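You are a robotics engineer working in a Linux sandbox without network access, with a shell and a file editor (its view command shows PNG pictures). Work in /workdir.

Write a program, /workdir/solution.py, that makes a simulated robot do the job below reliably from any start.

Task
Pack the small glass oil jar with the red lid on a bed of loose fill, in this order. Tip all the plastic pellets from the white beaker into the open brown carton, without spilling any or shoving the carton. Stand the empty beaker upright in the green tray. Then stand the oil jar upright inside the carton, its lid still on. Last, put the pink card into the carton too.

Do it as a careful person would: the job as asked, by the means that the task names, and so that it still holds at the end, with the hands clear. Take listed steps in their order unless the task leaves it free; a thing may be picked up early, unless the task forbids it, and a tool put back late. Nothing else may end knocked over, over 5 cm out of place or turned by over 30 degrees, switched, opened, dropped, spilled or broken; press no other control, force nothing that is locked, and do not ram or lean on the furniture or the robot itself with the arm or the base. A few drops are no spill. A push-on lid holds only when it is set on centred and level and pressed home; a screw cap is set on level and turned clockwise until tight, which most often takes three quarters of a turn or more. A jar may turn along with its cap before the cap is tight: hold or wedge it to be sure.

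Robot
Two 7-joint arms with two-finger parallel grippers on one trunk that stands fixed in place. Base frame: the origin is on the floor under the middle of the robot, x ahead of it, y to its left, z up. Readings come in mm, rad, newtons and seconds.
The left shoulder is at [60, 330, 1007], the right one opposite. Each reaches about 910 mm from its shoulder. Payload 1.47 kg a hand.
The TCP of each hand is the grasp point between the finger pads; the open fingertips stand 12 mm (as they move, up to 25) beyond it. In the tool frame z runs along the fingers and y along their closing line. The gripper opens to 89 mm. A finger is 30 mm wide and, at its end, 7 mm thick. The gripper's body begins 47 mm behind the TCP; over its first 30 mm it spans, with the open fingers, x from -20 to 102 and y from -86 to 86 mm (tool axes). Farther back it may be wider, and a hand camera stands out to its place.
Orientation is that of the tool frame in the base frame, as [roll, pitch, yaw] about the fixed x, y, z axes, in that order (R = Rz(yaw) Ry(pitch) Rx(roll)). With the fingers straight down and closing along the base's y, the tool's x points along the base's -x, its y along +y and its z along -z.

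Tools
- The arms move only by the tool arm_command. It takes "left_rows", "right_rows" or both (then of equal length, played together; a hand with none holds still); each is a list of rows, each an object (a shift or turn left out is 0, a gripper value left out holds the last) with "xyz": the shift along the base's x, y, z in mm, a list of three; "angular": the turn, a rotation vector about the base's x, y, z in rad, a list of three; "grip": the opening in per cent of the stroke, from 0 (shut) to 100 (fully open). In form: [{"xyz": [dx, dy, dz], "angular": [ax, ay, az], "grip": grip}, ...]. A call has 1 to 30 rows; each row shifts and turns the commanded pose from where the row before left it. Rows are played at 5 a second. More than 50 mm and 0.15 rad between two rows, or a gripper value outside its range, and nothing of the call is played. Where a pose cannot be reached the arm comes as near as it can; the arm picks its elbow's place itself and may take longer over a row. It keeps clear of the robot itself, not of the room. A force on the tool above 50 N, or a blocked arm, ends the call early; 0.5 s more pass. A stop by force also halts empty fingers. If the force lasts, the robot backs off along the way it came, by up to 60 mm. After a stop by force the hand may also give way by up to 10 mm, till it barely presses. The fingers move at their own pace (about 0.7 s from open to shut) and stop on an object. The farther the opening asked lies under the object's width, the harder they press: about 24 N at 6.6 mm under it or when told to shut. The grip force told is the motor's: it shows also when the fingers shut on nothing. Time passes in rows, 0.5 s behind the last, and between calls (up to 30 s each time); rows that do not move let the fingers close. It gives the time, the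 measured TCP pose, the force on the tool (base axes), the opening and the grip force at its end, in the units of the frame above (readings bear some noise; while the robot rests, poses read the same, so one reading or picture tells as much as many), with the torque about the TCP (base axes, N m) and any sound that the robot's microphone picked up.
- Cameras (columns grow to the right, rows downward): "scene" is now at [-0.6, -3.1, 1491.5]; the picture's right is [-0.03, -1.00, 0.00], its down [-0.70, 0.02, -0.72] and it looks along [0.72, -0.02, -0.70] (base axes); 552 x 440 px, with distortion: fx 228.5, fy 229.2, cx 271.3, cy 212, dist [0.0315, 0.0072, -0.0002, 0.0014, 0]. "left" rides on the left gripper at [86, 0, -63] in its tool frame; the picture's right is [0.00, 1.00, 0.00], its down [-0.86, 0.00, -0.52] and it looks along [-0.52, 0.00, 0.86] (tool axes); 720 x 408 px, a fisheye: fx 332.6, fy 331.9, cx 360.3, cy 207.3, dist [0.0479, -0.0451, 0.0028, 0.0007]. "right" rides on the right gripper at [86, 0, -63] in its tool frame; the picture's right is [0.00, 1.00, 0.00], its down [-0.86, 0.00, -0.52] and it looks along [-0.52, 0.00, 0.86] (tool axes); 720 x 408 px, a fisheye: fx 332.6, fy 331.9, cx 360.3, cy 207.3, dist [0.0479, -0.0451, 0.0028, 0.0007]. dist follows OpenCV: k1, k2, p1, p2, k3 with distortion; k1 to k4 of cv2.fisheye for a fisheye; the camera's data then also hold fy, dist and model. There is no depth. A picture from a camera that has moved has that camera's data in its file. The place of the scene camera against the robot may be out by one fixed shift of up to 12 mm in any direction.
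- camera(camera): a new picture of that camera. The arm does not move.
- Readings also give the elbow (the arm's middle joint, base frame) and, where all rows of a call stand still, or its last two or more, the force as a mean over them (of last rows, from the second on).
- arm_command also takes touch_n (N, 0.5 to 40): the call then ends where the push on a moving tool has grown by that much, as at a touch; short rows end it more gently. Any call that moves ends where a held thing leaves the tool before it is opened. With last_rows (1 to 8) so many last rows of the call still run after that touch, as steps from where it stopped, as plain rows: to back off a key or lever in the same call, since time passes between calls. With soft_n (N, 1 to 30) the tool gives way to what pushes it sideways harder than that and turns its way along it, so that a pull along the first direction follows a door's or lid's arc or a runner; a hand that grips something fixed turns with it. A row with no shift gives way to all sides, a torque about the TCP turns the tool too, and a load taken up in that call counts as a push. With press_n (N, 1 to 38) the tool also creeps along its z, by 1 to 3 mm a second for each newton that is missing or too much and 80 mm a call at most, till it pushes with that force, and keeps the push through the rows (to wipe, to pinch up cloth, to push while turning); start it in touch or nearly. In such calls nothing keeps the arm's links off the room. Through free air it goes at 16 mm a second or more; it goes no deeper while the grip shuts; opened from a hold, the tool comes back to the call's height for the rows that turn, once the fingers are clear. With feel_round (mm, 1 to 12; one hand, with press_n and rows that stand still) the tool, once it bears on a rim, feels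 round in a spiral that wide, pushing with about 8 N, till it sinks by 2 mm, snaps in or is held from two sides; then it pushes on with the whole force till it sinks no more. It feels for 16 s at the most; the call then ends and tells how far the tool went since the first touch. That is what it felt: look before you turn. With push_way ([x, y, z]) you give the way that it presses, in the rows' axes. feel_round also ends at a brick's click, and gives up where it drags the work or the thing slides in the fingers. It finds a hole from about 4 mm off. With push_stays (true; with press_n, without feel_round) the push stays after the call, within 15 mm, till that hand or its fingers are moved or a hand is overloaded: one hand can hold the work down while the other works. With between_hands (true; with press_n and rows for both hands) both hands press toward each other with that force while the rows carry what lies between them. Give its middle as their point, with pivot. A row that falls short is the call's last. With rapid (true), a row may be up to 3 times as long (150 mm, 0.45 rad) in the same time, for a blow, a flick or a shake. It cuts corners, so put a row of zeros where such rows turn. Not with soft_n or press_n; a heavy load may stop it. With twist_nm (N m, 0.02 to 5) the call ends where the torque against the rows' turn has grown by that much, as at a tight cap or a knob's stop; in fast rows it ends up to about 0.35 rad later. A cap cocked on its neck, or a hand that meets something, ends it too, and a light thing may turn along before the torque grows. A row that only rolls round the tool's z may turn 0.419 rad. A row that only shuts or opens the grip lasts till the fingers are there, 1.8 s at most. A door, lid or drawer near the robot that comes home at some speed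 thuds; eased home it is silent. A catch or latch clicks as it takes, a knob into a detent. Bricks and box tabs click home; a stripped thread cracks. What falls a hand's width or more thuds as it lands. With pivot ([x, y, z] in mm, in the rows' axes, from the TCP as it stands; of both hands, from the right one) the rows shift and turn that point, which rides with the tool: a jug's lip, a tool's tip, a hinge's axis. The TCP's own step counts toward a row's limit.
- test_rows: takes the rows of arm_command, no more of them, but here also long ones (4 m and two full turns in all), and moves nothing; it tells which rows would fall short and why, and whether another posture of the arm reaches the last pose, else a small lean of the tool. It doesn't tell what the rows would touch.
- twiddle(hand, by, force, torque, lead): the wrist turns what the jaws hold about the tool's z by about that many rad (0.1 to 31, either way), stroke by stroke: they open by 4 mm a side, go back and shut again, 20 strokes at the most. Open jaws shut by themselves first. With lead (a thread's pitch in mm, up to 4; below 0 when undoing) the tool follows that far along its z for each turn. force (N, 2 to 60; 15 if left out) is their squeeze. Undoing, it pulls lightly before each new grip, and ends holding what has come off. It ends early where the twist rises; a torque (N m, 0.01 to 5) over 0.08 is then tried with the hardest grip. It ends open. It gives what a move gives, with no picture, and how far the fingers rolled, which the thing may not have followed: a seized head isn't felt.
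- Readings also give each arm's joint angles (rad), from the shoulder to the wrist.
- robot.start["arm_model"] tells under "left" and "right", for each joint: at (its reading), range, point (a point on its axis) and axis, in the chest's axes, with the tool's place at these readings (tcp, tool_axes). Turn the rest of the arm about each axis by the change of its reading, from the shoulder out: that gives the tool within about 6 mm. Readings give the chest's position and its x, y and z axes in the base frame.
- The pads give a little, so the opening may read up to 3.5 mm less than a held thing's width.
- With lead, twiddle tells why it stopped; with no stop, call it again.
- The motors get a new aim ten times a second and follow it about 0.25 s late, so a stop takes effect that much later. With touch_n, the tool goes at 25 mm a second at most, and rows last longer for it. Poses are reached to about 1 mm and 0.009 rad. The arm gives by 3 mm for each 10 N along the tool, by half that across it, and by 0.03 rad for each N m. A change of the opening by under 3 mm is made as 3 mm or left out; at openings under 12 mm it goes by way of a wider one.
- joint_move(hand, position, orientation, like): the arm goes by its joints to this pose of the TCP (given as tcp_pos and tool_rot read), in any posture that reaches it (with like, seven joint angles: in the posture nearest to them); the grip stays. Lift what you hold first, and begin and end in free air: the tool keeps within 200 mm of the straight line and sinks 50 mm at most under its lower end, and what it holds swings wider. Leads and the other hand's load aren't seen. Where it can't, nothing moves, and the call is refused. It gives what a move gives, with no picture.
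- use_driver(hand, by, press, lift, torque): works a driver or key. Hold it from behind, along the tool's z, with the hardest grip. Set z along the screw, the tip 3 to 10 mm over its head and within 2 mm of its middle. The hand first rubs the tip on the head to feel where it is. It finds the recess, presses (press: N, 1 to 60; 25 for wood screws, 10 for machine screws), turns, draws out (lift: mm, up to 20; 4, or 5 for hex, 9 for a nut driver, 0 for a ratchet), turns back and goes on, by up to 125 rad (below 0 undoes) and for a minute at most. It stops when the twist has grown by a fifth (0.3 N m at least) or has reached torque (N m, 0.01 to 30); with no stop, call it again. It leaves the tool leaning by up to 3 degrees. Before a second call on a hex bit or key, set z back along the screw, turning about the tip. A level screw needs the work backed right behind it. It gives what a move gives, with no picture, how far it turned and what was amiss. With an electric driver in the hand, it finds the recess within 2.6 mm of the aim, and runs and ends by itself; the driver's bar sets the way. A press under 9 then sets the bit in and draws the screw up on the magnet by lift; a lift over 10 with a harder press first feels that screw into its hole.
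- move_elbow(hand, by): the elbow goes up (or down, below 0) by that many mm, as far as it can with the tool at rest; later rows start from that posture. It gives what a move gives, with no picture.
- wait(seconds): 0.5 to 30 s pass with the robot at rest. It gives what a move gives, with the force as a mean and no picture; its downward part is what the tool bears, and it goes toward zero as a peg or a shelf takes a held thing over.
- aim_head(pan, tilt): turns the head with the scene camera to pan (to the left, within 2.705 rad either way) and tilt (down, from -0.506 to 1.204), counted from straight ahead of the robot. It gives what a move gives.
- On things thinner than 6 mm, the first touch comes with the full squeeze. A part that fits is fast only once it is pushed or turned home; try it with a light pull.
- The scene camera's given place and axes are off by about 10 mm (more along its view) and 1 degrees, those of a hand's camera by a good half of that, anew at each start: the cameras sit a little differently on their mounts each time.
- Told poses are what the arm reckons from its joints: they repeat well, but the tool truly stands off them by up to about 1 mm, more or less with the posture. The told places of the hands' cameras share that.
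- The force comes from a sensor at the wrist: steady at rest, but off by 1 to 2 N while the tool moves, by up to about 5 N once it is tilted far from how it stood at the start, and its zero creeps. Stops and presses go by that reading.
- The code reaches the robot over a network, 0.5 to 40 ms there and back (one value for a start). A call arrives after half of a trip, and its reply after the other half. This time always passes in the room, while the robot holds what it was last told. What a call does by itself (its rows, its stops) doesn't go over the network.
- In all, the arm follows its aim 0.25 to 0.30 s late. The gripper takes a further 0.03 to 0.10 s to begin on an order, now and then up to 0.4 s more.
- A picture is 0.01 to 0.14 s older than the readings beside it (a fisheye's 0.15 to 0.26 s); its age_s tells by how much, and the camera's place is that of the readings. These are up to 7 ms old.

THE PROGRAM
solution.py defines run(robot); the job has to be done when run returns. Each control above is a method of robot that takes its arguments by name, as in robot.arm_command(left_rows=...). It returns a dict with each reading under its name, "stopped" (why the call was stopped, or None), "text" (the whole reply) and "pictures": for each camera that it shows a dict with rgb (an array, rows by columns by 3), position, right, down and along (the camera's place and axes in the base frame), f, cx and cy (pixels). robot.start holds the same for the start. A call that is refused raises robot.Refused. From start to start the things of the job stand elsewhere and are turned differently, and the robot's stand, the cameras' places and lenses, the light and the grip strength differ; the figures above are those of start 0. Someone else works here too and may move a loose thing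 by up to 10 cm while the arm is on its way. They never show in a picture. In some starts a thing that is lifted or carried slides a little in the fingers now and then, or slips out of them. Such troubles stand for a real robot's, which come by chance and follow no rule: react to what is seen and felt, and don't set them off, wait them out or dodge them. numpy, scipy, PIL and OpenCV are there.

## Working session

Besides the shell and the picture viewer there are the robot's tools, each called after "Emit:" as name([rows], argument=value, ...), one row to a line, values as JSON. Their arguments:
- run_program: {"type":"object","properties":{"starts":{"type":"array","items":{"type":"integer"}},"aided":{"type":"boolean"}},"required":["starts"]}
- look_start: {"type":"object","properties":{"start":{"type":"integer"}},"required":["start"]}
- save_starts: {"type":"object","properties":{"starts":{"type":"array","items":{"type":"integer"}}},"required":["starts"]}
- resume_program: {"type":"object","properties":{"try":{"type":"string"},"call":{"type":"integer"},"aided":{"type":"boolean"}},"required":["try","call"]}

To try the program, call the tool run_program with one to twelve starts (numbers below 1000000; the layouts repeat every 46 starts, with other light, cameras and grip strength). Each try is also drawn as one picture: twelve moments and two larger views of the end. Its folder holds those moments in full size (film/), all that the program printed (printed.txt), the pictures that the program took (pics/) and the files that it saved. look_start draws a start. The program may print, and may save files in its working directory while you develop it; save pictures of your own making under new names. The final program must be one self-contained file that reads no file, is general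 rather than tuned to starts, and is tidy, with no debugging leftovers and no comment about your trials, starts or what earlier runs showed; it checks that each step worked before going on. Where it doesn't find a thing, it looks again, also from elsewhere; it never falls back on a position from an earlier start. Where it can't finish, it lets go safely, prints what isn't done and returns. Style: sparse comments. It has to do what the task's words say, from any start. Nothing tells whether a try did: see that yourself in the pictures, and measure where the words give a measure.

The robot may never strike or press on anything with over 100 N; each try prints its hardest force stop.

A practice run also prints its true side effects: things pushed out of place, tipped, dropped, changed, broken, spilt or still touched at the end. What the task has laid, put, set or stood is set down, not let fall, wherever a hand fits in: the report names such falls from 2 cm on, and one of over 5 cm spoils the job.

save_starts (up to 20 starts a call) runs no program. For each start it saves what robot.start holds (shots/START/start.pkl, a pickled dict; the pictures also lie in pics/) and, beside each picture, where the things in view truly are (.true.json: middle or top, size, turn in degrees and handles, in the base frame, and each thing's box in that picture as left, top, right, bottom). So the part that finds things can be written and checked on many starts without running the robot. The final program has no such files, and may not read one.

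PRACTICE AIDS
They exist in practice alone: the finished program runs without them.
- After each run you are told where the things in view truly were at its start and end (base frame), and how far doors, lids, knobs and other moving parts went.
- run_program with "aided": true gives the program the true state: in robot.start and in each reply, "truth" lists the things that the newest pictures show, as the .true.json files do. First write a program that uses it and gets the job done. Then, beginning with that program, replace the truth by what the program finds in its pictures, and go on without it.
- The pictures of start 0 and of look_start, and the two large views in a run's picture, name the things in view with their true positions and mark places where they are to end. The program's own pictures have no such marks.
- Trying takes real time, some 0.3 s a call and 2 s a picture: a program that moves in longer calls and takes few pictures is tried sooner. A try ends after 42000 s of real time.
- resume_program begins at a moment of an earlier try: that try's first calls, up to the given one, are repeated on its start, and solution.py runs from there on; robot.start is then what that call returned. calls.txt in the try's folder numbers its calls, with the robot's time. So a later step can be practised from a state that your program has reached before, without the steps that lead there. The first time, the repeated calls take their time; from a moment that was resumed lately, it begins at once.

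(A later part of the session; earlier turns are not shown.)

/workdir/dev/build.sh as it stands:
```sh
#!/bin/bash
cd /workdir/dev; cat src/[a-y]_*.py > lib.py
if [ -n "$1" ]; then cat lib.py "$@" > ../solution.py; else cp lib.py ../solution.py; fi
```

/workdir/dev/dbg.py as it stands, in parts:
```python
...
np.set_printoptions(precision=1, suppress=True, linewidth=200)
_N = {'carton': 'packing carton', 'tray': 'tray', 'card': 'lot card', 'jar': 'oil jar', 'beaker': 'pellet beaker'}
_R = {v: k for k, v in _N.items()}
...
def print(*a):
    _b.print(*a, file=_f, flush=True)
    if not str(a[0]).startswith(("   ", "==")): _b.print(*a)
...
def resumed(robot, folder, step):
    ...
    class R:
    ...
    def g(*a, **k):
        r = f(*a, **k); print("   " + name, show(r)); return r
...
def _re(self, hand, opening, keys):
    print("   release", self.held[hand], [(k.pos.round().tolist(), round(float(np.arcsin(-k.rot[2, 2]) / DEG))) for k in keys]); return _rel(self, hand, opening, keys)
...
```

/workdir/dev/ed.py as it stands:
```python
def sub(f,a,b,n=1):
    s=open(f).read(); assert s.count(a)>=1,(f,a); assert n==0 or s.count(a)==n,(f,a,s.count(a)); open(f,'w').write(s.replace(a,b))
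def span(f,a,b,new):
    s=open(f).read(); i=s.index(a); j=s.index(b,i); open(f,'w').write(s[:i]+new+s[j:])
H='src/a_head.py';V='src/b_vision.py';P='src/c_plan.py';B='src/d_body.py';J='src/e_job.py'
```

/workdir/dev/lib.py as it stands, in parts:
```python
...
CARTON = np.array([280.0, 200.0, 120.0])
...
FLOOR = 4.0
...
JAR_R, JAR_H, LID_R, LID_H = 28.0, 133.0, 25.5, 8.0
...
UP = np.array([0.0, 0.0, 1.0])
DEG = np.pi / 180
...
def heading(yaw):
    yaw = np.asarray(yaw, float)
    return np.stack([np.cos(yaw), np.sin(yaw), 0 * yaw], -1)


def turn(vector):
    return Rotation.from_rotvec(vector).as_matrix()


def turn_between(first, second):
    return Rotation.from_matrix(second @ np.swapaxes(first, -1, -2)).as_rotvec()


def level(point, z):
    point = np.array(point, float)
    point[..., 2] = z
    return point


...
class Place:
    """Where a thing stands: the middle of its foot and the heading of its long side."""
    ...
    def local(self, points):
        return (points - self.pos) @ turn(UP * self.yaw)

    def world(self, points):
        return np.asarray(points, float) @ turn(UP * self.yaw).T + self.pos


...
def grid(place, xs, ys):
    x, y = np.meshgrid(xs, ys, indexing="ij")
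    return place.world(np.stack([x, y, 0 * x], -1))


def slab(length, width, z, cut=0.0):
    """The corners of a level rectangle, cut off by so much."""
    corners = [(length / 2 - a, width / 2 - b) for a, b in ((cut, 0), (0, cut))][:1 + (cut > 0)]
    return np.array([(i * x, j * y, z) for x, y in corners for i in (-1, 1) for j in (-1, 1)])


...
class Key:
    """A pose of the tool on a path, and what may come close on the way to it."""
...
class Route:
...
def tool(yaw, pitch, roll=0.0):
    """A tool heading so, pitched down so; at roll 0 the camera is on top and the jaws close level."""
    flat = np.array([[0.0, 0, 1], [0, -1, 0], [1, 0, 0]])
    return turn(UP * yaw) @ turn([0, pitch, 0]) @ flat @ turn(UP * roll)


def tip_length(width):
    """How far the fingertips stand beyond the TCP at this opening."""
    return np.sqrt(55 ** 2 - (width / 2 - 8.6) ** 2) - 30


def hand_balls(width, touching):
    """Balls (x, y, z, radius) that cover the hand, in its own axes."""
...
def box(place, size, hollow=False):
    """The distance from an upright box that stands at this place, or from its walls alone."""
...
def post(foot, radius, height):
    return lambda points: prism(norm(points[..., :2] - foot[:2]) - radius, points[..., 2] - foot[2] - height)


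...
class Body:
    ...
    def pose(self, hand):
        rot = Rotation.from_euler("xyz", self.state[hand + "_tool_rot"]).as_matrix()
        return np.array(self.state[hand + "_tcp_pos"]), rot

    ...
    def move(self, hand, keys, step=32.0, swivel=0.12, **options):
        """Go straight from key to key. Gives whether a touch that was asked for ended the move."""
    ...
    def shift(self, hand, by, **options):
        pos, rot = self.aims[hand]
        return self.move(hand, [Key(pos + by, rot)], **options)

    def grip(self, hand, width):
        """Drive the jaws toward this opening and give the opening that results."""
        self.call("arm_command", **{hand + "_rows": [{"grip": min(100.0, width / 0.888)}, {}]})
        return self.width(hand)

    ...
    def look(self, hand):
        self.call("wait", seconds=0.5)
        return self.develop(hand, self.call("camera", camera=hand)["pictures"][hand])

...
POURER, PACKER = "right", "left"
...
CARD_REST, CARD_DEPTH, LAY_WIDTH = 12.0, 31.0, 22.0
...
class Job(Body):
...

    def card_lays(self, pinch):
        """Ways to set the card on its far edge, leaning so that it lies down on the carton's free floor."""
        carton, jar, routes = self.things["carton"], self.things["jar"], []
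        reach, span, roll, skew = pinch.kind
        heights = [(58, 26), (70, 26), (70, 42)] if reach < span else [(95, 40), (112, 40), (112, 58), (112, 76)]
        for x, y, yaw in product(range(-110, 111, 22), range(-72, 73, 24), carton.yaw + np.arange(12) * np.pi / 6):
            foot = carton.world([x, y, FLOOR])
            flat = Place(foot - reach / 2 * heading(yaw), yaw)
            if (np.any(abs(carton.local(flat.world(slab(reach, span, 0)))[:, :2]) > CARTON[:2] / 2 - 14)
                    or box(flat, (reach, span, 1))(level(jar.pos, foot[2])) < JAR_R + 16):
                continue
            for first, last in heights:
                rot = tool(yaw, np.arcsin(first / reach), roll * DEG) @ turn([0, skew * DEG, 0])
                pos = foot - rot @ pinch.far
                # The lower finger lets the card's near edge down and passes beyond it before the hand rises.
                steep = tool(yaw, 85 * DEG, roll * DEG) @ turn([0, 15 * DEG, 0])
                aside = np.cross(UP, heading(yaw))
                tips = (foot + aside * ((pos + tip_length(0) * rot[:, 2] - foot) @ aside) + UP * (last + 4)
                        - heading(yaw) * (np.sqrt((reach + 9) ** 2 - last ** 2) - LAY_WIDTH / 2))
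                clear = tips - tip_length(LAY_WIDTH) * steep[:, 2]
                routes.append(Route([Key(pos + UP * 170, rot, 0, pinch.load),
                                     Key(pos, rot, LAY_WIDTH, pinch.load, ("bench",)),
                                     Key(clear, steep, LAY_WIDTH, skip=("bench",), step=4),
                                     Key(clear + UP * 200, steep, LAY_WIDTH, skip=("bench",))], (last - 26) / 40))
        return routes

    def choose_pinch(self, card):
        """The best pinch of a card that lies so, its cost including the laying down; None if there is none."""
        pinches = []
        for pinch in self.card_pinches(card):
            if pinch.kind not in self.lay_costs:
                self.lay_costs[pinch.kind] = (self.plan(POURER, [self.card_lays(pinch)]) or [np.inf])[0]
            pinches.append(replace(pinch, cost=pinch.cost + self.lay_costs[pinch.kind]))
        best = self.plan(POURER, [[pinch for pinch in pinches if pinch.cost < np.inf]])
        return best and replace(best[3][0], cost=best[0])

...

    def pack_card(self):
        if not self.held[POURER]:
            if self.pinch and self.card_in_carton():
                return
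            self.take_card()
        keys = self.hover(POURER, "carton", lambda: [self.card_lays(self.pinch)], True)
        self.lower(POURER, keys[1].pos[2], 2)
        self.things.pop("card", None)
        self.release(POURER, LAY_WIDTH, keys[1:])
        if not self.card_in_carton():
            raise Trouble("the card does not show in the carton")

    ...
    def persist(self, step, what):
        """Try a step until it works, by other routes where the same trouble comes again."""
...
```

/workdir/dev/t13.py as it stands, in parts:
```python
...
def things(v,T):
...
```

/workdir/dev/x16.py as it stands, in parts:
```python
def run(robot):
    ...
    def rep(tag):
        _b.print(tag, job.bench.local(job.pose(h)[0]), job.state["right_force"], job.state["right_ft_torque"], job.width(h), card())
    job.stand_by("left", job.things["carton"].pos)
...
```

```bash
cd /workdir/dev; ./build.sh; cat > t40.py <<'EOF'
from lib import *
import sys
from scipy.optimize import differential_evolution
np.set_printoptions(precision=1,suppress=True,linewidth=200)
carton=Place(np.zeros(3))
def lay(u,reach,span,skew,first,last,jar,detail=False,fixed=None):
    x,y,yaw,pitch,sk,tw=u
    if fixed: pitch,sk,tw=fixed
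    roll=-90
    foot=np.array([x,y,FLOOR]);flat=Place(foot-reach/2*heading(yaw),yaw)
    m1=(CARTON[:2]/2-14-abs(flat.world(slab(reach,span,0))[:,:2])).min()
    m2=box(flat,(reach,span,1))(level(jar,4))-JAR_R-16
    square=np.eye(3);r=turn([0,skew*DEG,0]);edge=-np.array([span/2-24,0,reach/2]);pos0=edge+(31-25)*r[:,2]
    far=(np.array([0,0,reach/2])-pos0)@r
    face=np.array(list(product(np.linspace(-1,1,5)*(span/2-4),[0],np.linspace(-1,1,4)*(reach/2-4))))
    load=np.c_[(face-pos0)@r,np.full(len(face),4)]
    rot=tool(yaw,np.arcsin(first/reach),roll*DEG)@r;pos=foot-rot@far
    steep=tool(yaw+tw*DEG,pitch*DEG,roll*DEG)@turn([0,sk*DEG,0]);aside=np.cross(UP,heading(yaw))
    tips=foot+aside*((pos+25*rot[:,2]-foot)@aside)+UP*(last+4)-heading(yaw)*(np.sqrt((reach+9)**2-last**2)-11)
    clear=tips-tip_length(22)*steep[:,2]
    walls=[box(carton,CARTON,True),post(jar,JAR_R,JAR_H)]
    hb=hand_balls(22,False);g=[]
    def gap(p,R,b):
        c=p+b[:,:3]@R.T;return min((w(c)-b[:,3]).min() for w in walls)
    g.append(min(gap(pos+UP*z,rot,np.vstack([hb,load])) for z in (0,25,50,80,110)))
    sp=turn_between(rot,steep)
    g.append(min(gap(pos+(clear-pos)*t,turn(sp*t)@rot,hb) for t in (.33,.66,1)))
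    g.append(min(gap(clear+UP*z,steep,hb) for z in (20,40,70)))
    if detail:return np.array(g+[m1,m2])
    return -min(g)+3*max(0,-m1)+3*max(0,-m2)
for jar in ([66,0,13],[80,20,13]):
  jar=np.array(jar,float)
  for reach,span,skew,first,last in [(127,76,0,112,76),(127,76,0,112,58),(127,76,0,112,40),(127,76,0,118,40),(127,76,30,112,58),(127,76,30,112,40),(127,76,30,120,40),(76,127,0,70,26)]:
    for fixed in ((85,15,0),None):
        r=differential_evolution(lay,[(-130,130),(-90,90),(-np.pi,np.pi),(70,92),(-25,25),(-20,20)],args=(reach,span,skew,first,last,jar,False,fixed),popsize=8,maxiter=45,seed=1,polish=False,tol=0)
        u=r.x.copy();d=lay(u,reach,span,skew,first,last,jar,True,fixed);u[2]/=DEG
        print(jar[:2],reach,skew,first,last,'fixed' if fixed else 'free ',u[:3] if fixed else u,d,flush=True)
EOF
OMP_NUM_THREADS=1 timeout 560 python t40.py
```

```text
[66.  0.] 127 0 112 76 fixed [ -6.1 -52.6 -61.9] [23.  23.  34.   8.7  6.4]
[66.  0.] 127 0 112 76 free  [-13.8 -49.8 -65.5  91.5   6.3  19.7] [27.8 28.  34.2  4.4 11.2]
[66.  0.] 127 0 112 58 fixed [  3.  -57.1 -59.6] [17.3 17.4 23.6  9.7  1.2]
[66.  0.] 127 0 112 58 free  [-78.5  76.8  86.3  91.3 -24.3 -11.5] [12.9 12.8 20.4  1.4 67.1]
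[66.  0.] 127 0 112 40 fixed [-89.8  69.7 111.9] [ 9.3  9.3  9.6  0.9 36.7]
[66.  0.] 127 0 112 40 free  [  0.  -58.7 -65.3  91.2  16.2  16.1] [18.7 18.3 19.3 11.4  2.5]
[66.  0.] 127 0 118 40 fixed [-89.8  69.3 112. ] [ 9.2  9.2  9.5  1.  36.4]
[66.  0.] 127 0 118 40 free  [  1.7 -58.  -61.1  91.3  12.    6.3] [16.9 16.9 18.   9.6  2.3]
[66.  0.] 127 30 112 58 fixed [-109.9    9.5 -169. ] [15.5 15.6 15.6  8.9  0.1]
[66.  0.] 127 30 112 58 free  [ -6.2 -55.5 -64.5  91.   22.   16.8] [21.5 20.6 25.8 10.5  7.1]
[66.  0.] 127 30 112 40 fixed [  6.5 -57.8 -54.2] [13.8 13.7 13.9  5.9  0.1]
[66.  0.] 127 30 112 40 free  [ -3.  -56.5 -61.5  91.8  17.7  19.6] [18.9 19.6 20.3 11.3  5.7]
[66.  0.] 127 30 120 40 fixed [  6.4 -57.7 -54.2] [13.5 13.5 13.7  6.1  0.1]
[66.  0.] 127 30 120 40 free  [ -0.3 -54.7 -59.8  91.8  18.2  19.7] [18.9 19.1 20.6 11.9  2.9]
[66.  0.] 76 0 70 26 fixed [-105.8   -4.4  169.3] [14.5 14.5 14.5  5.  48. ]
[66.  0.] 76 0 70 26 free  [10.   5.1  4.  91.9 -1.1  6.8] [25.6 25.6 26.5 17.5 11.5]
[80. 20.] 127 0 112 76 fixed [ -90.7  -35.9 -152. ] [25.  25.  27.2 16.6  6. ]
[80. 20.] 127 0 112 76 free  [  4.1 -42.8 -59.3  91.7  11.7  14.9] [31.4 31.3 34.4  0.3 15.3]
[80. 20.] 127 0 112 58 fixed [ -95.4  -40.1 -152.5] [20.6 20.6 20.6 12.2 12.3]
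[80. 20.] 127 0 112 58 free  [ -92.6  -37.4 -153.8   91.5   12.7    8.8] [22.9 22.7 23.2 14.5  9.2]
[80. 20.] 127 0 112 40 fixed [-100.5  -44.2 -153.6] [16.1 16.1 16.1  7.8 19.2]
[80. 20.] 127 0 112 40 free  [ -88.5  -44.5 -139.9   91.6    1.2  -18.5] [20.7 20.7 21.6 12.4  4.4]
[80. 20.] 127 0 118 40 fixed [-100.3  -44.2 -153.6] [15.9 15.9 15.9  7.8 19.1]
[80. 20.] 127 0 118 40 free  [ -90.4  -44.1 -142.2   91.8    6.2  -19.5] [19.9 20.9 21.3 11.9  5.5]
[80. 20.] 127 30 112 58 fixed [ -92.3  -42.9 -145.7] [20.1 20.  20.  11.7  7.3]
[80. 20.] 127 30 112 58 free  [ 11.8 -45.6 -55.   91.9  18.4  19.2] [26.5 26.3 26.7  5.7 11.4]
[80. 20.] 127 30 112 40 fixed [ -99.3  -47.8 -148. ] [14.3 14.3 14.3  5.9 17. ]
[80. 20.] 127 30 112 40 free  [ -88.   -46.1 -134.5   91.     6.6  -19.5] [19.  18.3 19.5 10.9  7.9]
[80. 20.] 127 30 120 40 fixed [ -99.1  -47.2 -148.2] [14.1 14.1 14.1  6.5 16.6]
[80. 20.] 127 30 120 40 free  [  7.1  50.7  47.3  91.8   7.6 -15.3] [17.2 16.6 18.3  9.5  1.3]
[80. 20.] 76 0 70 26 fixed [-104.3   -3.5  168.4] [14.8 14.8 15.4  5.  55.8]
[80. 20.] 76 0 70 26 free  [-43.2  50.7  89.   91.5  -0.7  19. ] [23.7 24.1 24.2 18.  16.2]
```

```bash
cd /workdir/dev; python - <<'EOF'
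from ed import *
span(J, '    def card_lays(self, pinch):', '    def choose_pinch(self, card):', '''    def card_lays(self, pinch):
        """Ways to set the card on its far edge, leaning so that it lies down on the carton's free floor."""
        carton, room, routes = self.things["carton"], self.room(POURER), []
        reach, span, roll, skew = pinch.kind
        spots = grid(carton, np.arange(-126, 127, 6), np.arange(-84, 85, 6)).reshape(-1, 3) + UP * FLOOR
        balls = hand_balls(LAY_WIDTH, False)
        heights = [(58, 26), (70, 26), (70, 42)] if reach < span else [(112, 26), (112, 40), (112, 58), (112, 76)]
        for yaw, (first, last) in product(carton.yaw + np.arange(24) * np.pi / 12, heights):
            ahead, aside = heading(yaw), heading(yaw + np.pi / 2)
            flat = Place(-reach / 2 * ahead, yaw)
            inside = abs(carton.local(spots[:, None] + flat.world(slab(reach, span, 0)))[..., :2]) < CARTON[:2] / 2 - 12
            feet = spots[inside.all((1, 2)) & (box(flat, (reach, span, 20))(self.things["jar"].pos - spots) > JAR_R + 14)]
            if not len(feet):
                continue
            rot = tool(yaw, np.arcsin(first / reach), roll * DEG) @ turn([0, skew * DEG, 0])
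            pos = -rot @ pinch.far
            # The lower finger lets the card's near edge down and passes beyond it before the hand rises.
            steep = tool(yaw, 87 * DEG, roll * DEG) @ turn([0, 15 * DEG, 0])
            tips = (aside * ((pos + tip_length(0) * rot[:, 2]) @ aside) + UP * (last + 4)
                    - ahead * (np.sqrt((reach + 9) ** 2 - last ** 2) - LAY_WIDTH / 2))
            clear = tips - tip_length(LAY_WIDTH) * steep[:, 2]
            gaps = [(room[name](feet[:, None] + at + balls[:, :3] @ axes.T) - balls[:, 3]).min(1)
                    for name, (at, axes) in product(("carton", "jar"), ((pos, rot), (clear, steep)))]
            foot = feet[np.min(gaps, 0).argmax()]
            routes.append(Route([Key(foot + pos + UP * 170, rot, 0, pinch.load),
                                 Key(foot + pos, rot, LAY_WIDTH, pinch.load, ("bench",)),
                                 Key(foot + clear, steep, LAY_WIDTH, skip=("bench",), step=4),
                                 Key(foot + clear + UP * 200, steep, LAY_WIDTH, skip=("bench",))], (last - 26) / 20))
        return routes

''')
EOF
./build.sh; export OMP_NUM_THREADS=1 OPENBLAS_NUM_THREADS=1; (timeout 560 python t20.py "[0,4,8,14,20,26,28,44]" > a.txt &) ; timeout 560 python t20.py "[1,5,11,17,19,21,23,41]" > b.txt; sleep 15; cat a.txt b.txt | sort -n | sed 's/grasp.*slide/slide/' | cut -c1-200
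```

```text
0 slide 0.1/38 [451.  38.]>451 th4 lean0 pinch76,90,15 dr16 2.6/33j lay 1.2/12 out0 6s h70>26 102s cpu 15
1 slide 0.3/25 [308.  65.]>350 th-90 lean0 pinch127,-90,15 dr0 2.8/39j lay 2.2/9j out37 6s h112>26 102s cpu 20
4 slide 0.1/52 [532.  97.]>532 th78 lean0 pinch127,-90,0 dr0 2.7/41j lay 2.0/14j out0 7s h112>40 110s cpu 21
5 slide 0.1/39 [443.  68.]>443 th43 lean0 pinch76,90,15 dr4 2.3/32j lay 1.5/12j out8 5s h70>26 103s cpu 17
8 slide 0.1/36 [280.  70.]>280 th60 lean0 pinch76,90,30 dr6 3.3/28j lay 2.5/5 out0 4s h70>26 104s cpu 19
11 slide 0.1/35 [308.  65.]>375 th-90 lean0 pinch127,90,0 dr0 3.4/39j lay 2.4/8j out0 5s h112>26 102s cpu 16
14 slide 0.1/40 [354.  49.]>354 th82 lean0 pinch127,-90,15 dr0 2.1/40 lay 2.2/12 out0 6s h112>40 105s cpu 15
17 slide 0.1/38 [355.  59.]>500 th-42 lean0 pinch76,-90,15 dr4 2.3/33j lay 1.5/13j out0 7s h70>26 104s cpu 18
19 slide 0.2/38 [273. 159.]>300 th-85 lean0 pinch127,-90,15 dr0 3.0/37j lay 2.1/9j out0 6s h112>26 102s cpu 18
20 slide 0.1/42 [369.  61.]>369 th-87 lean0 pinch127,-90,0 dr0 2.6/38j lay 2.0/15j out0 6s h112>40 102s cpu 17
21 slide 0.1/39 [432.  68.]>432 th-53 lean0 pinch127,90,15 dr0 2.6/34j lay 1.9/9 out0 4s h112>26 102s cpu 18
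23 slide 0.4/50 [307.  65.]>400 th-90 lean22 pinch127,-90,0 dr0 2.1/39 lay 1.9/15j out0 7s h112>40 96s cpu 21
26 slide 0.1/41 [359.  73.]>359 th-90 lean0 pinch127,-90,15 dr0 2.8/39j lay 2.1/9j out0 6s h112>26 100s cpu 16
28 slide 0.1/60 [342. 151.]>342 th-83 lean0 pinch127,-90,0 dr0 2.0/37 lay 1.9/15j out15 6s h112>40 93s cpu 19
41 slide 0.1/28 [156.  38.]>275 th20 lean0 pinch76,90,15 dr7 3.4/26j lay 2.1/8j out0 4s h70>26 115s cpu 16
44 slide 0.1/37 [308.  65.]>400 th-90 lean0 pinch127,-90,0 dr0 3.0/39j lay 2.0/14j out0 6s h112>40 102s cpu 18
```

```bash
cd /workdir/dev; python - <<'EOF'
from ed import *
sub(J, '[(112, 26), (112, 40), (112, 58), (112, 76)]', '[(112, 40), (112, 58), (112, 76)]')
EOF
cat > x17.py <<'EOF'

def _fine(self, hand, opening, keys):
    if self.held[hand] != "card":
        return _re(self, hand, opening, keys)
    def rep(tag):
        p, R = self.pose(hand); tip = p + tip_length(22) * R[:, 2]
        _b.print(tag, "tip", self.things["carton"].local(tip), self.state["right_force"], [(self.things["carton"].local(np.array(t["centre"], float)), t.get("tilt"), t.get("yaw")) for t in self.state.get("truth") or [] if t["name"] == "lot card"])
    self.look(hand)
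    pos, rot = self.aims[hand]
    offset = pos - keys[0].pos
    _b.print("offset", offset, "kind", self.pinch.kind, "jar", self.things["carton"].local(self.things["jar"].pos))
    rep("start"); self.grip(hand, 22); rep("open"); self.held[hand] = None
    clear, steep, n = keys[1].pos + offset, keys[1].rot, 14
    for i in range(1, n + 1):
        self.move(hand, [Key(pos + (clear - pos) * i / n, turn(turn_between(rot, steep) * i / n) @ rot)], step=4, swivel=0.04); rep(i)
    for i in range(2):
        self.shift(hand, UP * 8, step=4); rep("up")
    self.shift(hand, UP * 184)
Job.release = _fine
def run(robot):
    job = resumed(robot, FOLDER, "pack_card")
    job.persist(job.pack_card, "card")
EOF
echo 'FOLDER="040_start106"' > f.py; ./build.sh dbg.py f.py x17.py
```

```text
(no output)
```

Emit:
resume_program(try="040_start106", call=101, aided=true)

```text
start 106: the program ran to its end; ended at 277 s after 69 calls; force stops 0; side effects: none; picture: runs/046_start106/film.png
truly, at the start (base frame, mm): pellet beaker middle [718.0, -117.0, 785.0], turned -5.0 degrees; packing carton middle [491.0, 39.0, 780.0], turned 22.0 degrees; tray middle [816.0, -322.0, 737.0], turned -53.0 degrees; oil jar middle [752.0, 328.0, 782.0], turned -52.0 degrees; lot card middle [566.0, -164.0, 721.0], turned 37.0 degrees
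truly, at the end (base frame, mm): pellet beaker middle [822.0, -320.0, 789.0], turned -31.0 degrees; packing carton middle [491.0, 39.0, 780.0], turned 22.0 degrees; tray middle [816.0, -322.0, 737.0], turned -53.0 degrees; oil jar middle [548.0, 66.0, 798.0], turned -50.0 degrees; lot card middle [456.0, -2.0, 731.0], turned -18.0 degrees; lid middle [549.0, 66.0, 864.0], turned -50.0 degrees
offset [-0.2  0.4 -1.4] kind (np.float64(127.0), np.float64(76.0), -90, 30) jar [63.7  4.  13. ]
start tip [-16.  -23.9  90.5] [0.5, 0.1, 0.6] [(array([-11. , -38.8,  61. ]), 62, -38.0)]
open tip [-15.9 -23.8  90.5] [0.5, 0.3, 0.3] [(array([-12.7, -34.9,  58. ]), 57, -38.0)]
1 tip [-18.7 -19.2  86.8] [0.4, 0.3, -0.1] [(array([-14.2, -33.2,  56. ]), 54, -38.0)]
2 tip [-20.2 -15.3  83.9] [0.5, 0.1, 0.0] [(array([-14.8, -31.9,  54. ]), 51, -38.0)]
3 tip [-23.  -10.7  80.4] [0.4, 0.2, 0.0] [(array([-15.7, -31.5,  52. ]), 48, -38.0)]
4 tip [-25.4  -6.5  77.3] [0.8, 0.1, 0.3] [(array([-16.3, -30.2,  49. ]), 45, -38.0)]
5 tip [-27.9  -1.6  74.4] [0.7, 0.1, 0.1] [(array([-17.2, -29.9,  47. ]), 41, -38.0)]
6 tip [-30.7   2.5  70.7] [0.6, 0.3, 0.0] [(array([-17.2, -29.9,  43. ]), 37, -38.0)]
7 tip [-33.3   7.   67.8] [0.4, 0.3, -0.3] [(array([-16.3, -30.2,  38. ]), 32, -38.0)]
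8 tip [-35.6  10.8  64.4] [0.4, 0.3, 0.0] [(array([-16.4, -28. ,  35. ]), 29, -38.0)]
9 tip [-38.   16.   61.1] [0.6, 0.2, 0.1] [(array([-17.4, -22.3,  14. ]), 15, -41.0)]
10 tip [-40.2  19.8  57.9] [0.2, 0.4, -0.1] [(array([-19.6, -22.5,  12. ]), 9, -39.0)]
11 tip [-42.3  24.9  55.6] [0.7, 0.3, -0.1] [(array([-21.8, -22.6,  12. ]), 9, -37.0)]
12 tip [-45.6  29.3  51.8] [0.4, 0.2, 0.0] [(array([-25.9, -22.1,  12. ]), 9, -34.0)]
13 tip [-48.1  33.9  49.2] [0.4, 0.4, -0.1] [(array([-30.4, -22.5,  11. ]), 9, -30.0)]
14 tip [-50.8  38.1  46.6] [0.4, 0.3, -0.2] [(array([-33.9, -23.2,  11. ]), 9, -28.0)]
up tip [-50.6  38.2  54. ] [0.3, 0.3, -0.3] [(array([-35.2, -23.8,  11. ]), 9, -27.0)]
up tip [-50.3  38.1  62.1] [0.4, 0.5, -0.4] [(array([-36.1, -23.4,  11. ]), 9, -26.0)]
```

```bash
cd /workdir/dev; echo 'FOLDER="040_start103"' > f.py; ./build.sh dbg.py f.py x17.py
```

```text
(no output)
```

Emit:
resume_program(try="040_start103", call=99, aided=true)

```text
start 103: the program ran to its end; ended at 278 s after 65 calls; force stops 0; side effects: none; picture: runs/047_start103/film.png
truly, at the start (base frame, mm): pellet beaker middle [695.0, -46.0, 785.0], turned 45.0 degrees; packing carton middle [570.0, 151.0, 780.0], turned -42.0 degrees; tray middle [781.0, -280.0, 737.0], turned 120.0 degrees; oil jar middle [614.0, 405.0, 782.0], turned 84.0 degrees; lot card middle [509.0, -85.0, 721.0], turned -135.0 degrees
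truly, at the end (base frame, mm): pellet beaker middle [785.0, -278.0, 789.0], turned 4.0 degrees; packing carton middle [570.0, 151.0, 780.0], turned -42.0 degrees; tray middle [781.0, -280.0, 737.0], turned 120.0 degrees; oil jar middle [607.0, 104.0, 798.0], turned 54.0 degrees; lot card middle [522.0, 193.0, 731.0], turned -55.0 degrees; lid middle [606.0, 104.0, 864.0], turned 54.0 degrees
offset [-0.1 -0.2  1.4] kind (np.float64(127.0), np.float64(76.0), 90, 0) jar [ 62.1 -12.4  13. ]
start tip [-74.2 -13.3  89.6] [0.9, 0.5, 0.1] [(array([-85.9,   2.5,  61. ]), 62, -56.0)]
open tip [-74.  -13.3  89.9] [0.7, 0.4, -0.1] [(array([-81.7,   0.9,  58. ]), 57, -56.0)]
1 tip [-69.7 -14.7  86.4] [0.9, 0.5, -0.3] [(array([-79.7,   0. ,  56. ]), 55, -57.0)]
2 tip [-64.1 -15.9  82.7] [0.6, 0.5, -0.3] [(array([-76.8,  -0.1,  55. ]), 52, -57.0)]
3 tip [-59.1 -16.9  80.3] [0.6, 0.4, -0.2] [(array([-74.8,  -1. ,  53. ]), 50, -56.0)]
4 tip [-53.2 -18.4  77.3] [0.7, 0.4, -0.1] [(array([-72.7,  -1.8,  51. ]), 47, -57.0)]
5 tip [-48.9 -19.4  73.7] [0.4, 0.5, -0.1] [(array([-71.3,  -1.9,  49. ]), 45, -56.0)]
6 tip [-43.3 -21.   71. ] [0.6, 0.3, -0.2] [(array([-69.9,  -2. ,  46. ]), 41, -56.0)]
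7 tip [-38.7 -22.4  67.5] [0.2, 0.6, -0.3] [(array([-72. ,  -2.5,  42. ]), 36, -57.0)]
8 tip [-33.2 -23.6  64.8] [0.3, 0.4, -0.2] [(array([-69.8,  -0.6,  38. ]), 31, -56.0)]
9 tip [-27.5 -24.9  62.1] [0.3, 0.6, -0.3] [(array([-67.7,  -1.4,  34. ]), 27, -56.0)]
10 tip [-22.6 -25.9  59.5] [0.2, 0.5, -0.4] [(array([-60.7,  -1.8,  11. ]), 9, -55.0)]
11 tip [-17.3 -27.1  56.9] [0.1, 0.6, -0.4] [(array([-60.7,  -1.8,  11. ]), 9, -55.0)]
12 tip [-12.7 -28.5  54.1] [-0.1, 0.7, -0.5] [(array([-60.7,  -1.8,  11. ]), 9, -55.0)]
13 tip [ -7.4 -30.2  50.7] [0.0, 0.9, -0.4] [(array([-60.7,  -1.8,  11. ]), 9, -55.0)]
14 tip [ -1.4 -31.1  48. ] [-0.1, 0.8, -0.5] [(array([-60.7,  -1.8,  11. ]), 9, -55.0)]
up tip [ -2.1 -31.   55.6] [-0.1, 0.8, -0.5] [(array([-60.7,  -1.8,  11. ]), 9, -55.0)]
up tip [ -2.4 -30.9  64.3] [0.0, 1.0, -0.7] [(array([-60.7,  -1.8,  11. ]), 9, -55.0)]
```

```bash
cd /workdir/dev; python - <<'EOF'
from ed import *
sub(J, '''            inside = abs(carton.local(spots[:, None] + flat.world(slab(reach, span, 0)))[..., :2]) < CARTON[:2] / 2 - 12
            feet = spots[inside.all((1, 2)) & (box(flat, (reach, span, 20))(self.things["jar"].pos - spots) > JAR_R + 14)]
''', '''            corners = carton.local(spots[:, None] + flat.world(slab(reach, span, 0)))[..., :2]
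            off_jar = box(flat, (reach, span, 20))(self.things["jar"].pos - spots) > JAR_R + 14
            feet = spots[off_jar & np.all(abs(corners) < CARTON[:2] / 2 - 14, (1, 2))]
''')
EOF
./build.sh; awk 'length>120' lib.py; export OMP_NUM_THREADS=1 OPENBLAS_NUM_THREADS=1; (timeout 560 python t20.py "range(0,46,2)" > a.txt &) ; timeout 560 python t20.py "range(1,46,2)" > b.txt; sleep 10; cat a.txt b.txt | sort -n | sed 's/grasp.*slide/slide/' | cut -c1-200
```

```text
0 slide 0.1/38 [451.  38.]>451 th4 lean0 pinch76,90,15 dr16 2.6/33j lay 1.2/12 out0 6s h70>26 101s cpu 13
1 slide 0.3/25 [308.  65.]>400 th-90 lean0 pinch127,-90,0 dr0 2.7/39j lay 2.0/14j out0 7s h112>40 104s cpu 22
2 slide 0.1/53 [397.  92.]>450 th8 lean0 pinch76,90,15 dr14 2.4/32j lay 1.2/13 out0 5s h70>26 110s cpu 16
3 slide 0.1/46 [343.  41.]>425 th-24 lean0 pinch76,-90,15 dr6 2.3/33j lay 1.5/13j out0 7s h70>26 104s cpu 15
4 slide 0.1/52 [532.  97.]>532 th78 lean0 pinch127,-90,0 dr0 2.7/41j lay 2.0/14j out0 7s h112>40 110s cpu 21
5 slide 0.1/39 [443.  68.]>443 th43 lean0 pinch76,90,15 dr4 2.2/32j lay 1.5/12j out0 5s h70>26 104s cpu 17
6 slide 0.2/24 [353.  70.]>425 th73 lean0 pinch127,-90,15 dr0 3.0/37j lay 2.9/8j out3 7s h112>40 103s cpu 23
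7 slide 0.1/47 [438.  59.]>400 th29 lean0 pinch76,90,15 dr5 2.4/33j lay 1.3/12 out0 6s h70>26 101s cpu 18
8 slide 0.1/36 [280.  70.]>400 th60 lean0 pinch127,-90,30 dr0 3.1/38j lay 2.3/12j out0 7s h112>40 109s cpu 22
9 slide 0.1/42 [408.  58.]>408 th-62 lean0 pinch127,-90,0 dr10 2.2/33 lay 1.9/15j out13 4s h112>40 103s cpu 24
10 slide 0.1/39 [332.  44.]>332 th0 lean0 pinch76,-90,0 dr16 2.3/31j lay 1.4/13j out0 6s h70>26 103s cpu 17
11 slide 0.1/35 [308.  65.]>375 th-90 lean0 pinch127,90,0 dr0 3.2/39j lay 2.3/12j out0 5s h112>40 101s cpu 16
12 slide 0.1/48 [410.  66.]>410 th20 lean0 pinch76,90,15 dr7 2.4/32j lay 1.2/12 out0 6s h70>26 104s cpu 13
13 slide 0.1/43 [374.  86.]>374 th-6 lean0 pinch76,-90,15 dr15 2.5/33j lay 1.5/13j out0 7s h70>26 100s cpu 17
14 slide 0.1/40 [354.  49.]>354 th82 lean0 pinch127,-90,15 dr0 2.6/40 lay 2.2/12 out0 6s h112>40 105s cpu 17
15 slide 0.1/42 [352.  61.]>450 th62 lean0 pinch127,90,15 dr10 3.1/28j lay 2.3/12j out0 7s h112>40 111s cpu 20
16 slide 0.1/42 [438.  49.]>438 th20 lean0 pinch76,90,0 dr10 2.5/33j lay 1.7/11 out0 3s h70>26 99s cpu 15
17 slide 0.1/38 [355.  59.]>500 th-42 lean0 pinch76,-90,15 dr4 2.3/33j lay 1.5/13j out0 6s h70>26 103s cpu 19
18 slide 0.1/46 [434.  58.]>434 th21 lean0 pinch76,90,15 dr7 2.4/32j lay 1.2/13 out0 5s h70>26 101s cpu 13
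19 slide 0.2/36 [273. 159.]>273 th-85 lean0 pinch127,-90,30 dr0 3.4/36j lay 2.8/9j out0 8s h112>40 105s cpu 16
20 slide 0.1/42 [369.  61.]>369 th-87 lean0 pinch127,-90,0 dr0 2.6/38j lay 1.9/15j out0 6s h112>40 102s cpu 17
21 slide 0.1/39 [432.  68.]>432 th-53 lean0 pinch127,-90,0 dr19 2.4/32 lay 2.0/14j out0 5s h112>40 105s cpu 20
22 slide 0.2/53 [392. 215.]>392 th-3 lean0 pinch76,-90,15 dr16 2.5/33j lay 1.5/12j out0 7s h70>26 104s cpu 16
23 slide 0.4/50 [307.  65.]>400 th-90 lean22 pinch127,-90,0 dr0 2.1/39 lay 1.9/15j out0 7s h112>40 96s cpu 23
24 slide 0.1/46 [247.  51.]>450 th-30 lean0 pinch76,-90,15 dr5 2.3/33j lay 1.4/13j out0 7s h70>26 104s cpu 18
25 slide 0.1/43 [408.  50.]>408 th26 lean0 pinch76,90,15 dr6 2.3/33j lay 1.4/12j out0 4s h70>26 99s cpu 13
26 slide 0.1/41 [359.  73.]>359 th-90 lean0 pinch127,-90,30 dr0 3.4/38j lay 2.7/9j out0 9s h112>40 103s cpu 16
27 slide 0.1/56 [250.  63.]>475 th75 lean0 pinch127,-90,0 dr0 2.7/40j lay 2.0/15j out0 7s h112>40 93s cpu 21
28 slide 0.1/60 [342. 151.]>342 th-83 lean0 pinch127,-90,0 dr0 2.0/37 lay 1.9/15j out14 6s h112>40 93s cpu 18
29 slide 0.4/35 [367. 245.]>425 th10 lean22 pinch76,90,15 dr12 2.6/32j lay 1.2/12 out0 6s h70>26 105s cpu 21
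30 slide 0.1/40 [354.  67.]>354 th-4 lean0 pinch76,-90,15 dr16 2.4/33j lay 1.5/12j out0 7s h70>26 103s cpu 13
31 slide 0.1/42 [342.  90.]>342 th79 lean0 pinch127,-90,30 dr0 3.4/40j lay 2.7/9j out0 7s h112>40 104s cpu 16
32 slide 0.1/49 [367.  68.]>367 th88 lean0 pinch127,-90,15 dr0 2.9/39j lay 2.2/12j out1 4s h112>40 104s cpu 15
33 slide 0.2/31 [308.  65.]>350 th-90 lean0 pinch127,-90,15 dr0 3.0/39j lay 2.1/11 out0 6s h112>40 101s cpu 15
34 slide 0.1/35 [265.  32.]>400 th12 lean0 pinch76,90,15 dr10 2.0/31 lay 1.4/13j out0 3s h70>26 107s cpu 15
35 slide 0.1/41 [335. 119.]>375 th83 lean0 pinch127,-90,0 dr0 2.8/40j lay 2.0/14j out0 7s h112>40 106s cpu 17
36 slide 0.1/43 [431.  48.]>431 th18 lean0 pinch76,90,15 dr7 2.1/31 lay 1.5/13j out0 4s h70>26 100s cpu 13
37 slide 0.1/45 [349.  44.]>400 th15 lean0 pinch76,90,15 dr8 2.4/31j lay 1.2/12 out0 6s h70>26 101s cpu 12
38 slide 0.1/43 [430.  39.]>430 th-23 lean0 pinch76,-90,15 dr6 2.2/32j lay 1.5/12j out10 7s h70>26 101s cpu 13
39 slide 0.1/42 [471.  98.]>471 th6 lean0 pinch76,90,15 dr15 2.3/33j lay 1.3/13 out0 4s h70>26 102s cpu 16
40 slide 0.2/23 [151.  82.]>375 th11 lean0 pinch76,90,15 dr11 2.2/32j lay 1.3/13 out0 4s h70>26 105s cpu 14
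41 slide 0.1/28 [156.  38.]>275 th20 lean0 pinch76,90,15 dr7 3.4/26j lay 2.1/8j out0 4s h70>26 115s cpu 18
42 slide 0.2/31 [308.  65.]>425 th-90 lean0 pinch127,90,0 dr0 3.0/39j lay 2.1/12 out0 4s h112>40 102s cpu 17
43 slide 0.1/39 [412.  56.]>412 th10 lean0 pinch76,90,0 dr13 2.4/33j lay 1.6/17 out0 4s h70>42 102s cpu 12
44 slide 0.1/37 [308.  65.]>400 th-90 lean0 pinch127,-90,0 dr0 2.7/39j lay 2.0/14j out0 6s h112>40 102s cpu 18
45 slide 0.6/34 [368. 246.]>400 th9 lean22 pinch76,90,15 dr13 2.4/32j lay 1.5/12j out0 6s h70>26 105s cpu 17
```

```bash
cd /workdir/dev; ./build.sh dbg.py; python -c "print([230+k for k in (0,13,22,30,6,19,26,41,15,21,9,45)])"
```

```text
[230, 243, 252, 260, 236, 249, 256, 271, 245, 251, 239, 275]
```

Emit:
run_program(starts=[230,243,252,260,236,249,256,271,245,251,239,275], aided=true)

```text
start 230: the program ran to its end; ended at 267 s after 159 calls; force stops 0; side effects: none; picture: runs/048_start230/film.png
truly, at the start (base frame, mm): pellet beaker middle [657.0, -101.0, 785.0], turned 110.0 degrees; packing carton middle [508.0, 130.0, 780.0], turned -138.0 degrees; tray middle [803.0, -330.0, 737.0], turned 161.0 degrees; oil jar middle [694.0, 299.0, 782.0], turned 63.0 degrees; lot card middle [591.0, -205.0, 721.0], turned -41.0 degrees
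truly, at the end (base frame, mm): pellet beaker middle [806.0, -328.0, 789.0], turned 63.0 degrees; packing carton middle [508.0, 130.0, 780.0], turned -138.0 degrees; tray middle [803.0, -330.0, 737.0], turned 161.0 degrees; oil jar middle [555.0, 174.0, 798.0], turned 49.0 degrees; lot card middle [442.0, 93.0, 726.0], turned 127.0 degrees; lid middle [556.0, 174.0, 864.0], turned 49.0 degrees
Done.

start 243: the program ran to its end; ended at 282 s after 171 calls; force stops 0; side effects: none; picture: runs/048_start243/film.png
truly, at the start (base frame, mm): pellet beaker middle [588.0, -3.0, 785.0], turned 51.0 degrees; packing carton middle [401.0, 132.0, 780.0], turned -130.0 degrees; tray middle [835.0, -367.0, 737.0], turned 134.0 degrees; oil jar middle [641.0, 244.0, 782.0], turned 168.0 degrees; lot card middle [535.0, -152.0, 721.0], turned 129.0 degrees
truly, at the end (base frame, mm): pellet beaker middle [843.0, -366.0, 789.0], turned -10.0 degrees; packing carton middle [401.0, 132.0, 780.0], turned -130.0 degrees; tray middle [835.0, -367.0, 737.0], turned 134.0 degrees; oil jar middle [438.0, 185.0, 798.0], turned 167.0 degrees; lot card middle [387.0, 116.0, 732.0], turned 136.0 degrees; lid middle [438.0, 185.0, 864.0], turned 167.0 degrees; work lamp plug middle [641.0, 490.0, 860.0], turned 45.0 degrees
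Done.

start 252: the program ran to its end; ended at 308 s after 178 calls; force stops 0; side effects: none; picture: runs/048_start252/film.png
truly, at the start (base frame, mm): pellet beaker middle [589.0, -189.0, 785.0], turned -119.0 degrees; packing carton middle [498.0, 197.0, 780.0], turned 59.0 degrees; tray middle [782.0, -317.0, 737.0], turned -18.0 degrees; oil jar middle [723.0, 357.0, 782.0], turned 83.0 degrees; lot card middle [675.0, -38.0, 721.0], turned -48.0 degrees
truly, at the end (base frame, mm): pellet beaker middle [786.0, -316.0, 789.0], turned -168.0 degrees; packing carton middle [498.0, 197.0, 780.0], turned 59.0 degrees; tray middle [782.0, -317.0, 737.0], turned -18.0 degrees; oil jar middle [531.0, 257.0, 798.0], turned 56.0 degrees; lot card middle [482.0, 163.0, 732.0], turned -46.0 degrees; lid middle [531.0, 257.0, 864.0], turned 56.0 degrees
Done.

start 260: the program ran to its end; ended at 352 s after 206 calls; force stops 0; side effects: none; picture: runs/048_start260/film.png
truly, at the start (base frame, mm): pellet beaker middle [681.0, -81.0, 785.0], turned -160.0 degrees; packing carton middle [554.0, 238.0, 780.0], turned 33.0 degrees; tray middle [777.0, -298.0, 737.0], turned -29.0 degrees; oil jar middle [754.0, 352.0, 782.0], turned -5.0 degrees; lot card middle [543.0, -116.0, 721.0], turned 131.0 degrees
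truly, at the end (base frame, mm): pellet beaker middle [784.0, -297.0, 789.0], turned 176.0 degrees; packing carton middle [554.0, 238.0, 780.0], turned 33.0 degrees; tray middle [777.0, -298.0, 737.0], turned -29.0 degrees; oil jar middle [611.0, 279.0, 798.0], turned 4.0 degrees; lot card middle [489.0, 213.0, 731.0], turned 90.0 degrees; lid middle [612.0, 280.0, 864.0], turned 4.0 degrees; work lamp plug middle [677.0, 526.0, 860.0], turned 45.0 degrees
While putting the card into the carton: the card was moved.
Done.

start 236: the program ran to its end; ended at 280 s after 163 calls; force stops 0; side effects: none; picture: runs/048_start236/film.png
truly, at the start (base frame, mm): pellet beaker middle [629.0, -230.0, 785.0], turned 172.0 degrees; packing carton middle [407.0, 84.0, 780.0], turned -97.0 degrees; tray middle [860.0, -455.0, 737.0], turned -67.0 degrees; oil jar middle [535.0, 286.0, 782.0], turned -33.0 degrees; lot card middle [509.0, -148.0, 721.0], turned -152.0 degrees; lid middle [535.0, 286.0, 849.0], turned -33.0 degrees
truly, at the end (base frame, mm): pellet beaker middle [865.0, -457.0, 789.0], turned 103.0 degrees; packing carton middle [407.0, 84.0, 780.0], turned -97.0 degrees; tray middle [860.0, -455.0, 737.0], turned -67.0 degrees; oil jar middle [414.0, 155.0, 798.0], turned 6.0 degrees; lot card middle [363.0, 19.0, 731.0], turned 81.0 degrees; lid middle [415.0, 156.0, 864.0], turned 6.0 degrees
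Done.

start 249: the program ran to its end; ended at 315 s after 176 calls; force stops 0; side effects: none; picture: runs/048_start249/film.png
truly, at the start (base frame, mm): pellet beaker middle [635.0, -75.0, 785.0], turned -127.0 degrees; packing carton middle [441.0, 168.0, 780.0], turned -134.0 degrees; tray middle [837.0, -378.0, 737.0], turned -127.0 degrees; oil jar middle [584.0, 361.0, 782.0], turned -168.0 degrees; lot card middle [551.0, 6.0, 721.0], turned -130.0 degrees; lid middle [584.0, 361.0, 849.0], turned -168.0 degrees
truly, at the end (base frame, mm): pellet beaker middle [816.0, -414.0, 789.0], turned 168.0 degrees; packing carton middle [441.0, 168.0, 780.0], turned -134.0 degrees; tray middle [837.0, -378.0, 737.0], turned -127.0 degrees; oil jar middle [487.0, 218.0, 798.0], turned 174.0 degrees; lot card middle [425.0, 122.0, 732.0], turned 169.0 degrees; lid middle [488.0, 218.0, 865.0], turned 174.0 degrees
Done.

start 256: the program ran to its end; ended at 277 s after 158 calls; force stops 0; side effects: none; picture: runs/048_start256/film.png
truly, at the start (base frame, mm): pellet beaker middle [653.0, 4.0, 785.0], turned -74.0 degrees; packing carton middle [474.0, 163.0, 780.0], turned -149.0 degrees; tray middle [759.0, -308.0, 737.0], turned 133.0 degrees; oil jar middle [630.0, 359.0, 782.0], turned 159.0 degrees; lot card middle [551.0, -115.0, 721.0], turned -136.0 degrees; lid middle [630.0, 359.0, 849.0], turned 159.0 degrees
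truly, at the end (base frame, mm): pellet beaker middle [760.0, -307.0, 789.0], turned -117.0 degrees; packing carton middle [474.0, 163.0, 780.0], turned -149.0 degrees; tray middle [759.0, -308.0, 737.0], turned 133.0 degrees; oil jar middle [523.0, 200.0, 798.0], turned 156.0 degrees; lot card middle [424.0, 151.0, 732.0], turned -97.0 degrees; lid middle [523.0, 200.0, 864.0], turned 156.0 degrees
Done.

start 271: the program ran to its end; ended at 292 s after 177 calls; force stops 0; side effects: none; picture: runs/048_start271/film.png
truly, at the start (base frame, mm): pellet beaker middle [625.0, -167.0, 785.0], turned 65.0 degrees; packing carton middle [576.0, 238.0, 780.0], turned 161.0 degrees; tray middle [805.0, -263.0, 737.0], turned 136.0 degrees; oil jar middle [689.0, 459.0, 782.0], turned 172.0 degrees; lot card middle [418.0, 39.0, 721.0], turned 155.0 degrees
truly, at the end (base frame, mm): pellet beaker middle [811.0, -260.0, 789.0], turned 29.0 degrees; packing carton middle [576.0, 238.0, 780.0], turned 161.0 degrees; tray middle [805.0, -263.0, 737.0], turned 136.0 degrees; oil jar middle [638.0, 221.0, 798.0], turned 88.0 degrees; lot card middle [531.0, 269.0, 726.0], turned -129.0 degrees; lid middle [638.0, 221.0, 864.0], turned 88.0 degrees
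Done.

start 245: the program ran to its end; ended at 311 s after 174 calls; force stops 0; side effects: lot card was let fall 2 cm into its place; picture: runs/048_start245/film.png
truly, at the start (base frame, mm): pellet beaker middle [703.0, -147.0, 785.0], turned -23.0 degrees; packing carton middle [460.0, 148.0, 780.0], turned -43.0 degrees; tray middle [838.0, -317.0, 737.0], turned 123.0 degrees; oil jar middle [752.0, 384.0, 782.0], turned 22.0 degrees; lot card middle [573.0, -83.0, 721.0], turned 17.0 degrees
truly, at the end (base frame, mm): pellet beaker middle [842.0, -317.0, 789.0], turned -51.0 degrees; packing carton middle [460.0, 148.0, 780.0], turned -43.0 degrees; tray middle [838.0, -317.0, 737.0], turned 123.0 degrees; oil jar middle [499.0, 103.0, 798.0], turned -16.0 degrees; lot card middle [463.0, 174.0, 734.0], turned 11.0 degrees; lid middle [499.0, 103.0, 864.0], turned -16.0 degrees
While putting the card into the carton: the card is not where it was.
Done.

start 251: the program ran to its end; ended at 311 s after 175 calls; force stops 0; side effects: none; picture: runs/048_start251/film.png
truly, at the start (base frame, mm): pellet beaker middle [714.0, -92.0, 785.0], turned -135.0 degrees; packing carton middle [539.0, 128.0, 780.0], turned -120.0 degrees; tray middle [835.0, -312.0, 737.0], turned 142.0 degrees; oil jar middle [716.0, 348.0, 782.0], turned 150.0 degrees; lot card middle [634.0, -206.0, 721.0], turned 82.0 degrees
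truly, at the end (base frame, mm): pellet beaker middle [839.0, -307.0, 789.0], turned -170.0 degrees; packing carton middle [539.0, 128.0, 780.0], turned -120.0 degrees; tray middle [835.0, -312.0, 737.0], turned 142.0 degrees; oil jar middle [567.0, 189.0, 798.0], turned 71.0 degrees; lot card middle [513.0, 125.0, 734.0], turned 125.0 degrees; lid middle [567.0, 189.0, 865.0], turned 71.0 degrees
While putting the card into the carton: the card was moved.
Done.

start 239: the program ran to its end; ended at 283 s after 160 calls; force stops 0; side effects: none; picture: runs/048_start239/film.png
truly, at the start (base frame, mm): pellet beaker middle [726.0, -166.0, 785.0], turned 48.0 degrees; packing carton middle [474.0, 52.0, 780.0], turned 43.0 degrees; tray middle [856.0, -455.0, 737.0], turned -133.0 degrees; oil jar middle [745.0, 279.0, 782.0], turned 73.0 degrees; lot card middle [575.0, -231.0, 721.0], turned -107.0 degrees
truly, at the end (base frame, mm): pellet beaker middle [828.0, -490.0, 789.0], turned 5.0 degrees; packing carton middle [474.0, 52.0, 780.0], turned 43.0 degrees; tray middle [856.0, -455.0, 737.0], turned -133.0 degrees; oil jar middle [522.0, 97.0, 798.0], turned 81.0 degrees; lot card middle [446.0, -12.0, 726.0], turned 41.0 degrees; lid middle [523.0, 97.0, 864.0], turned 81.0 degrees
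Done.

start 275: the program ran to its end; ended at 310 s after 174 calls; force stops 0; side effects: none; picture: runs/048_start275/film.png
truly, at the start (base frame, mm): pellet beaker middle [665.0, -129.0, 785.0], turned 124.0 degrees; packing carton middle [588.0, 140.0, 780.0], turned 32.0 degrees; tray middle [817.0, -277.0, 737.0], turned -33.0 degrees; oil jar middle [761.0, 291.0, 782.0], turned -1.0 degrees; lot card middle [750.0, 2.0, 721.0], turned 144.0 degrees
truly, at the end (base frame, mm): pellet beaker middle [823.0, -274.0, 789.0], turned 100.0 degrees; packing carton middle [588.0, 140.0, 780.0], turned 32.0 degrees; tray middle [817.0, -277.0, 737.0], turned -33.0 degrees; oil jar middle [642.0, 178.0, 798.0], turned 32.0 degrees; lot card middle [567.0, 117.0, 733.0], turned 108.0 degrees; lid middle [641.0, 179.0, 864.0], turned 32.0 degrees
Done.
```

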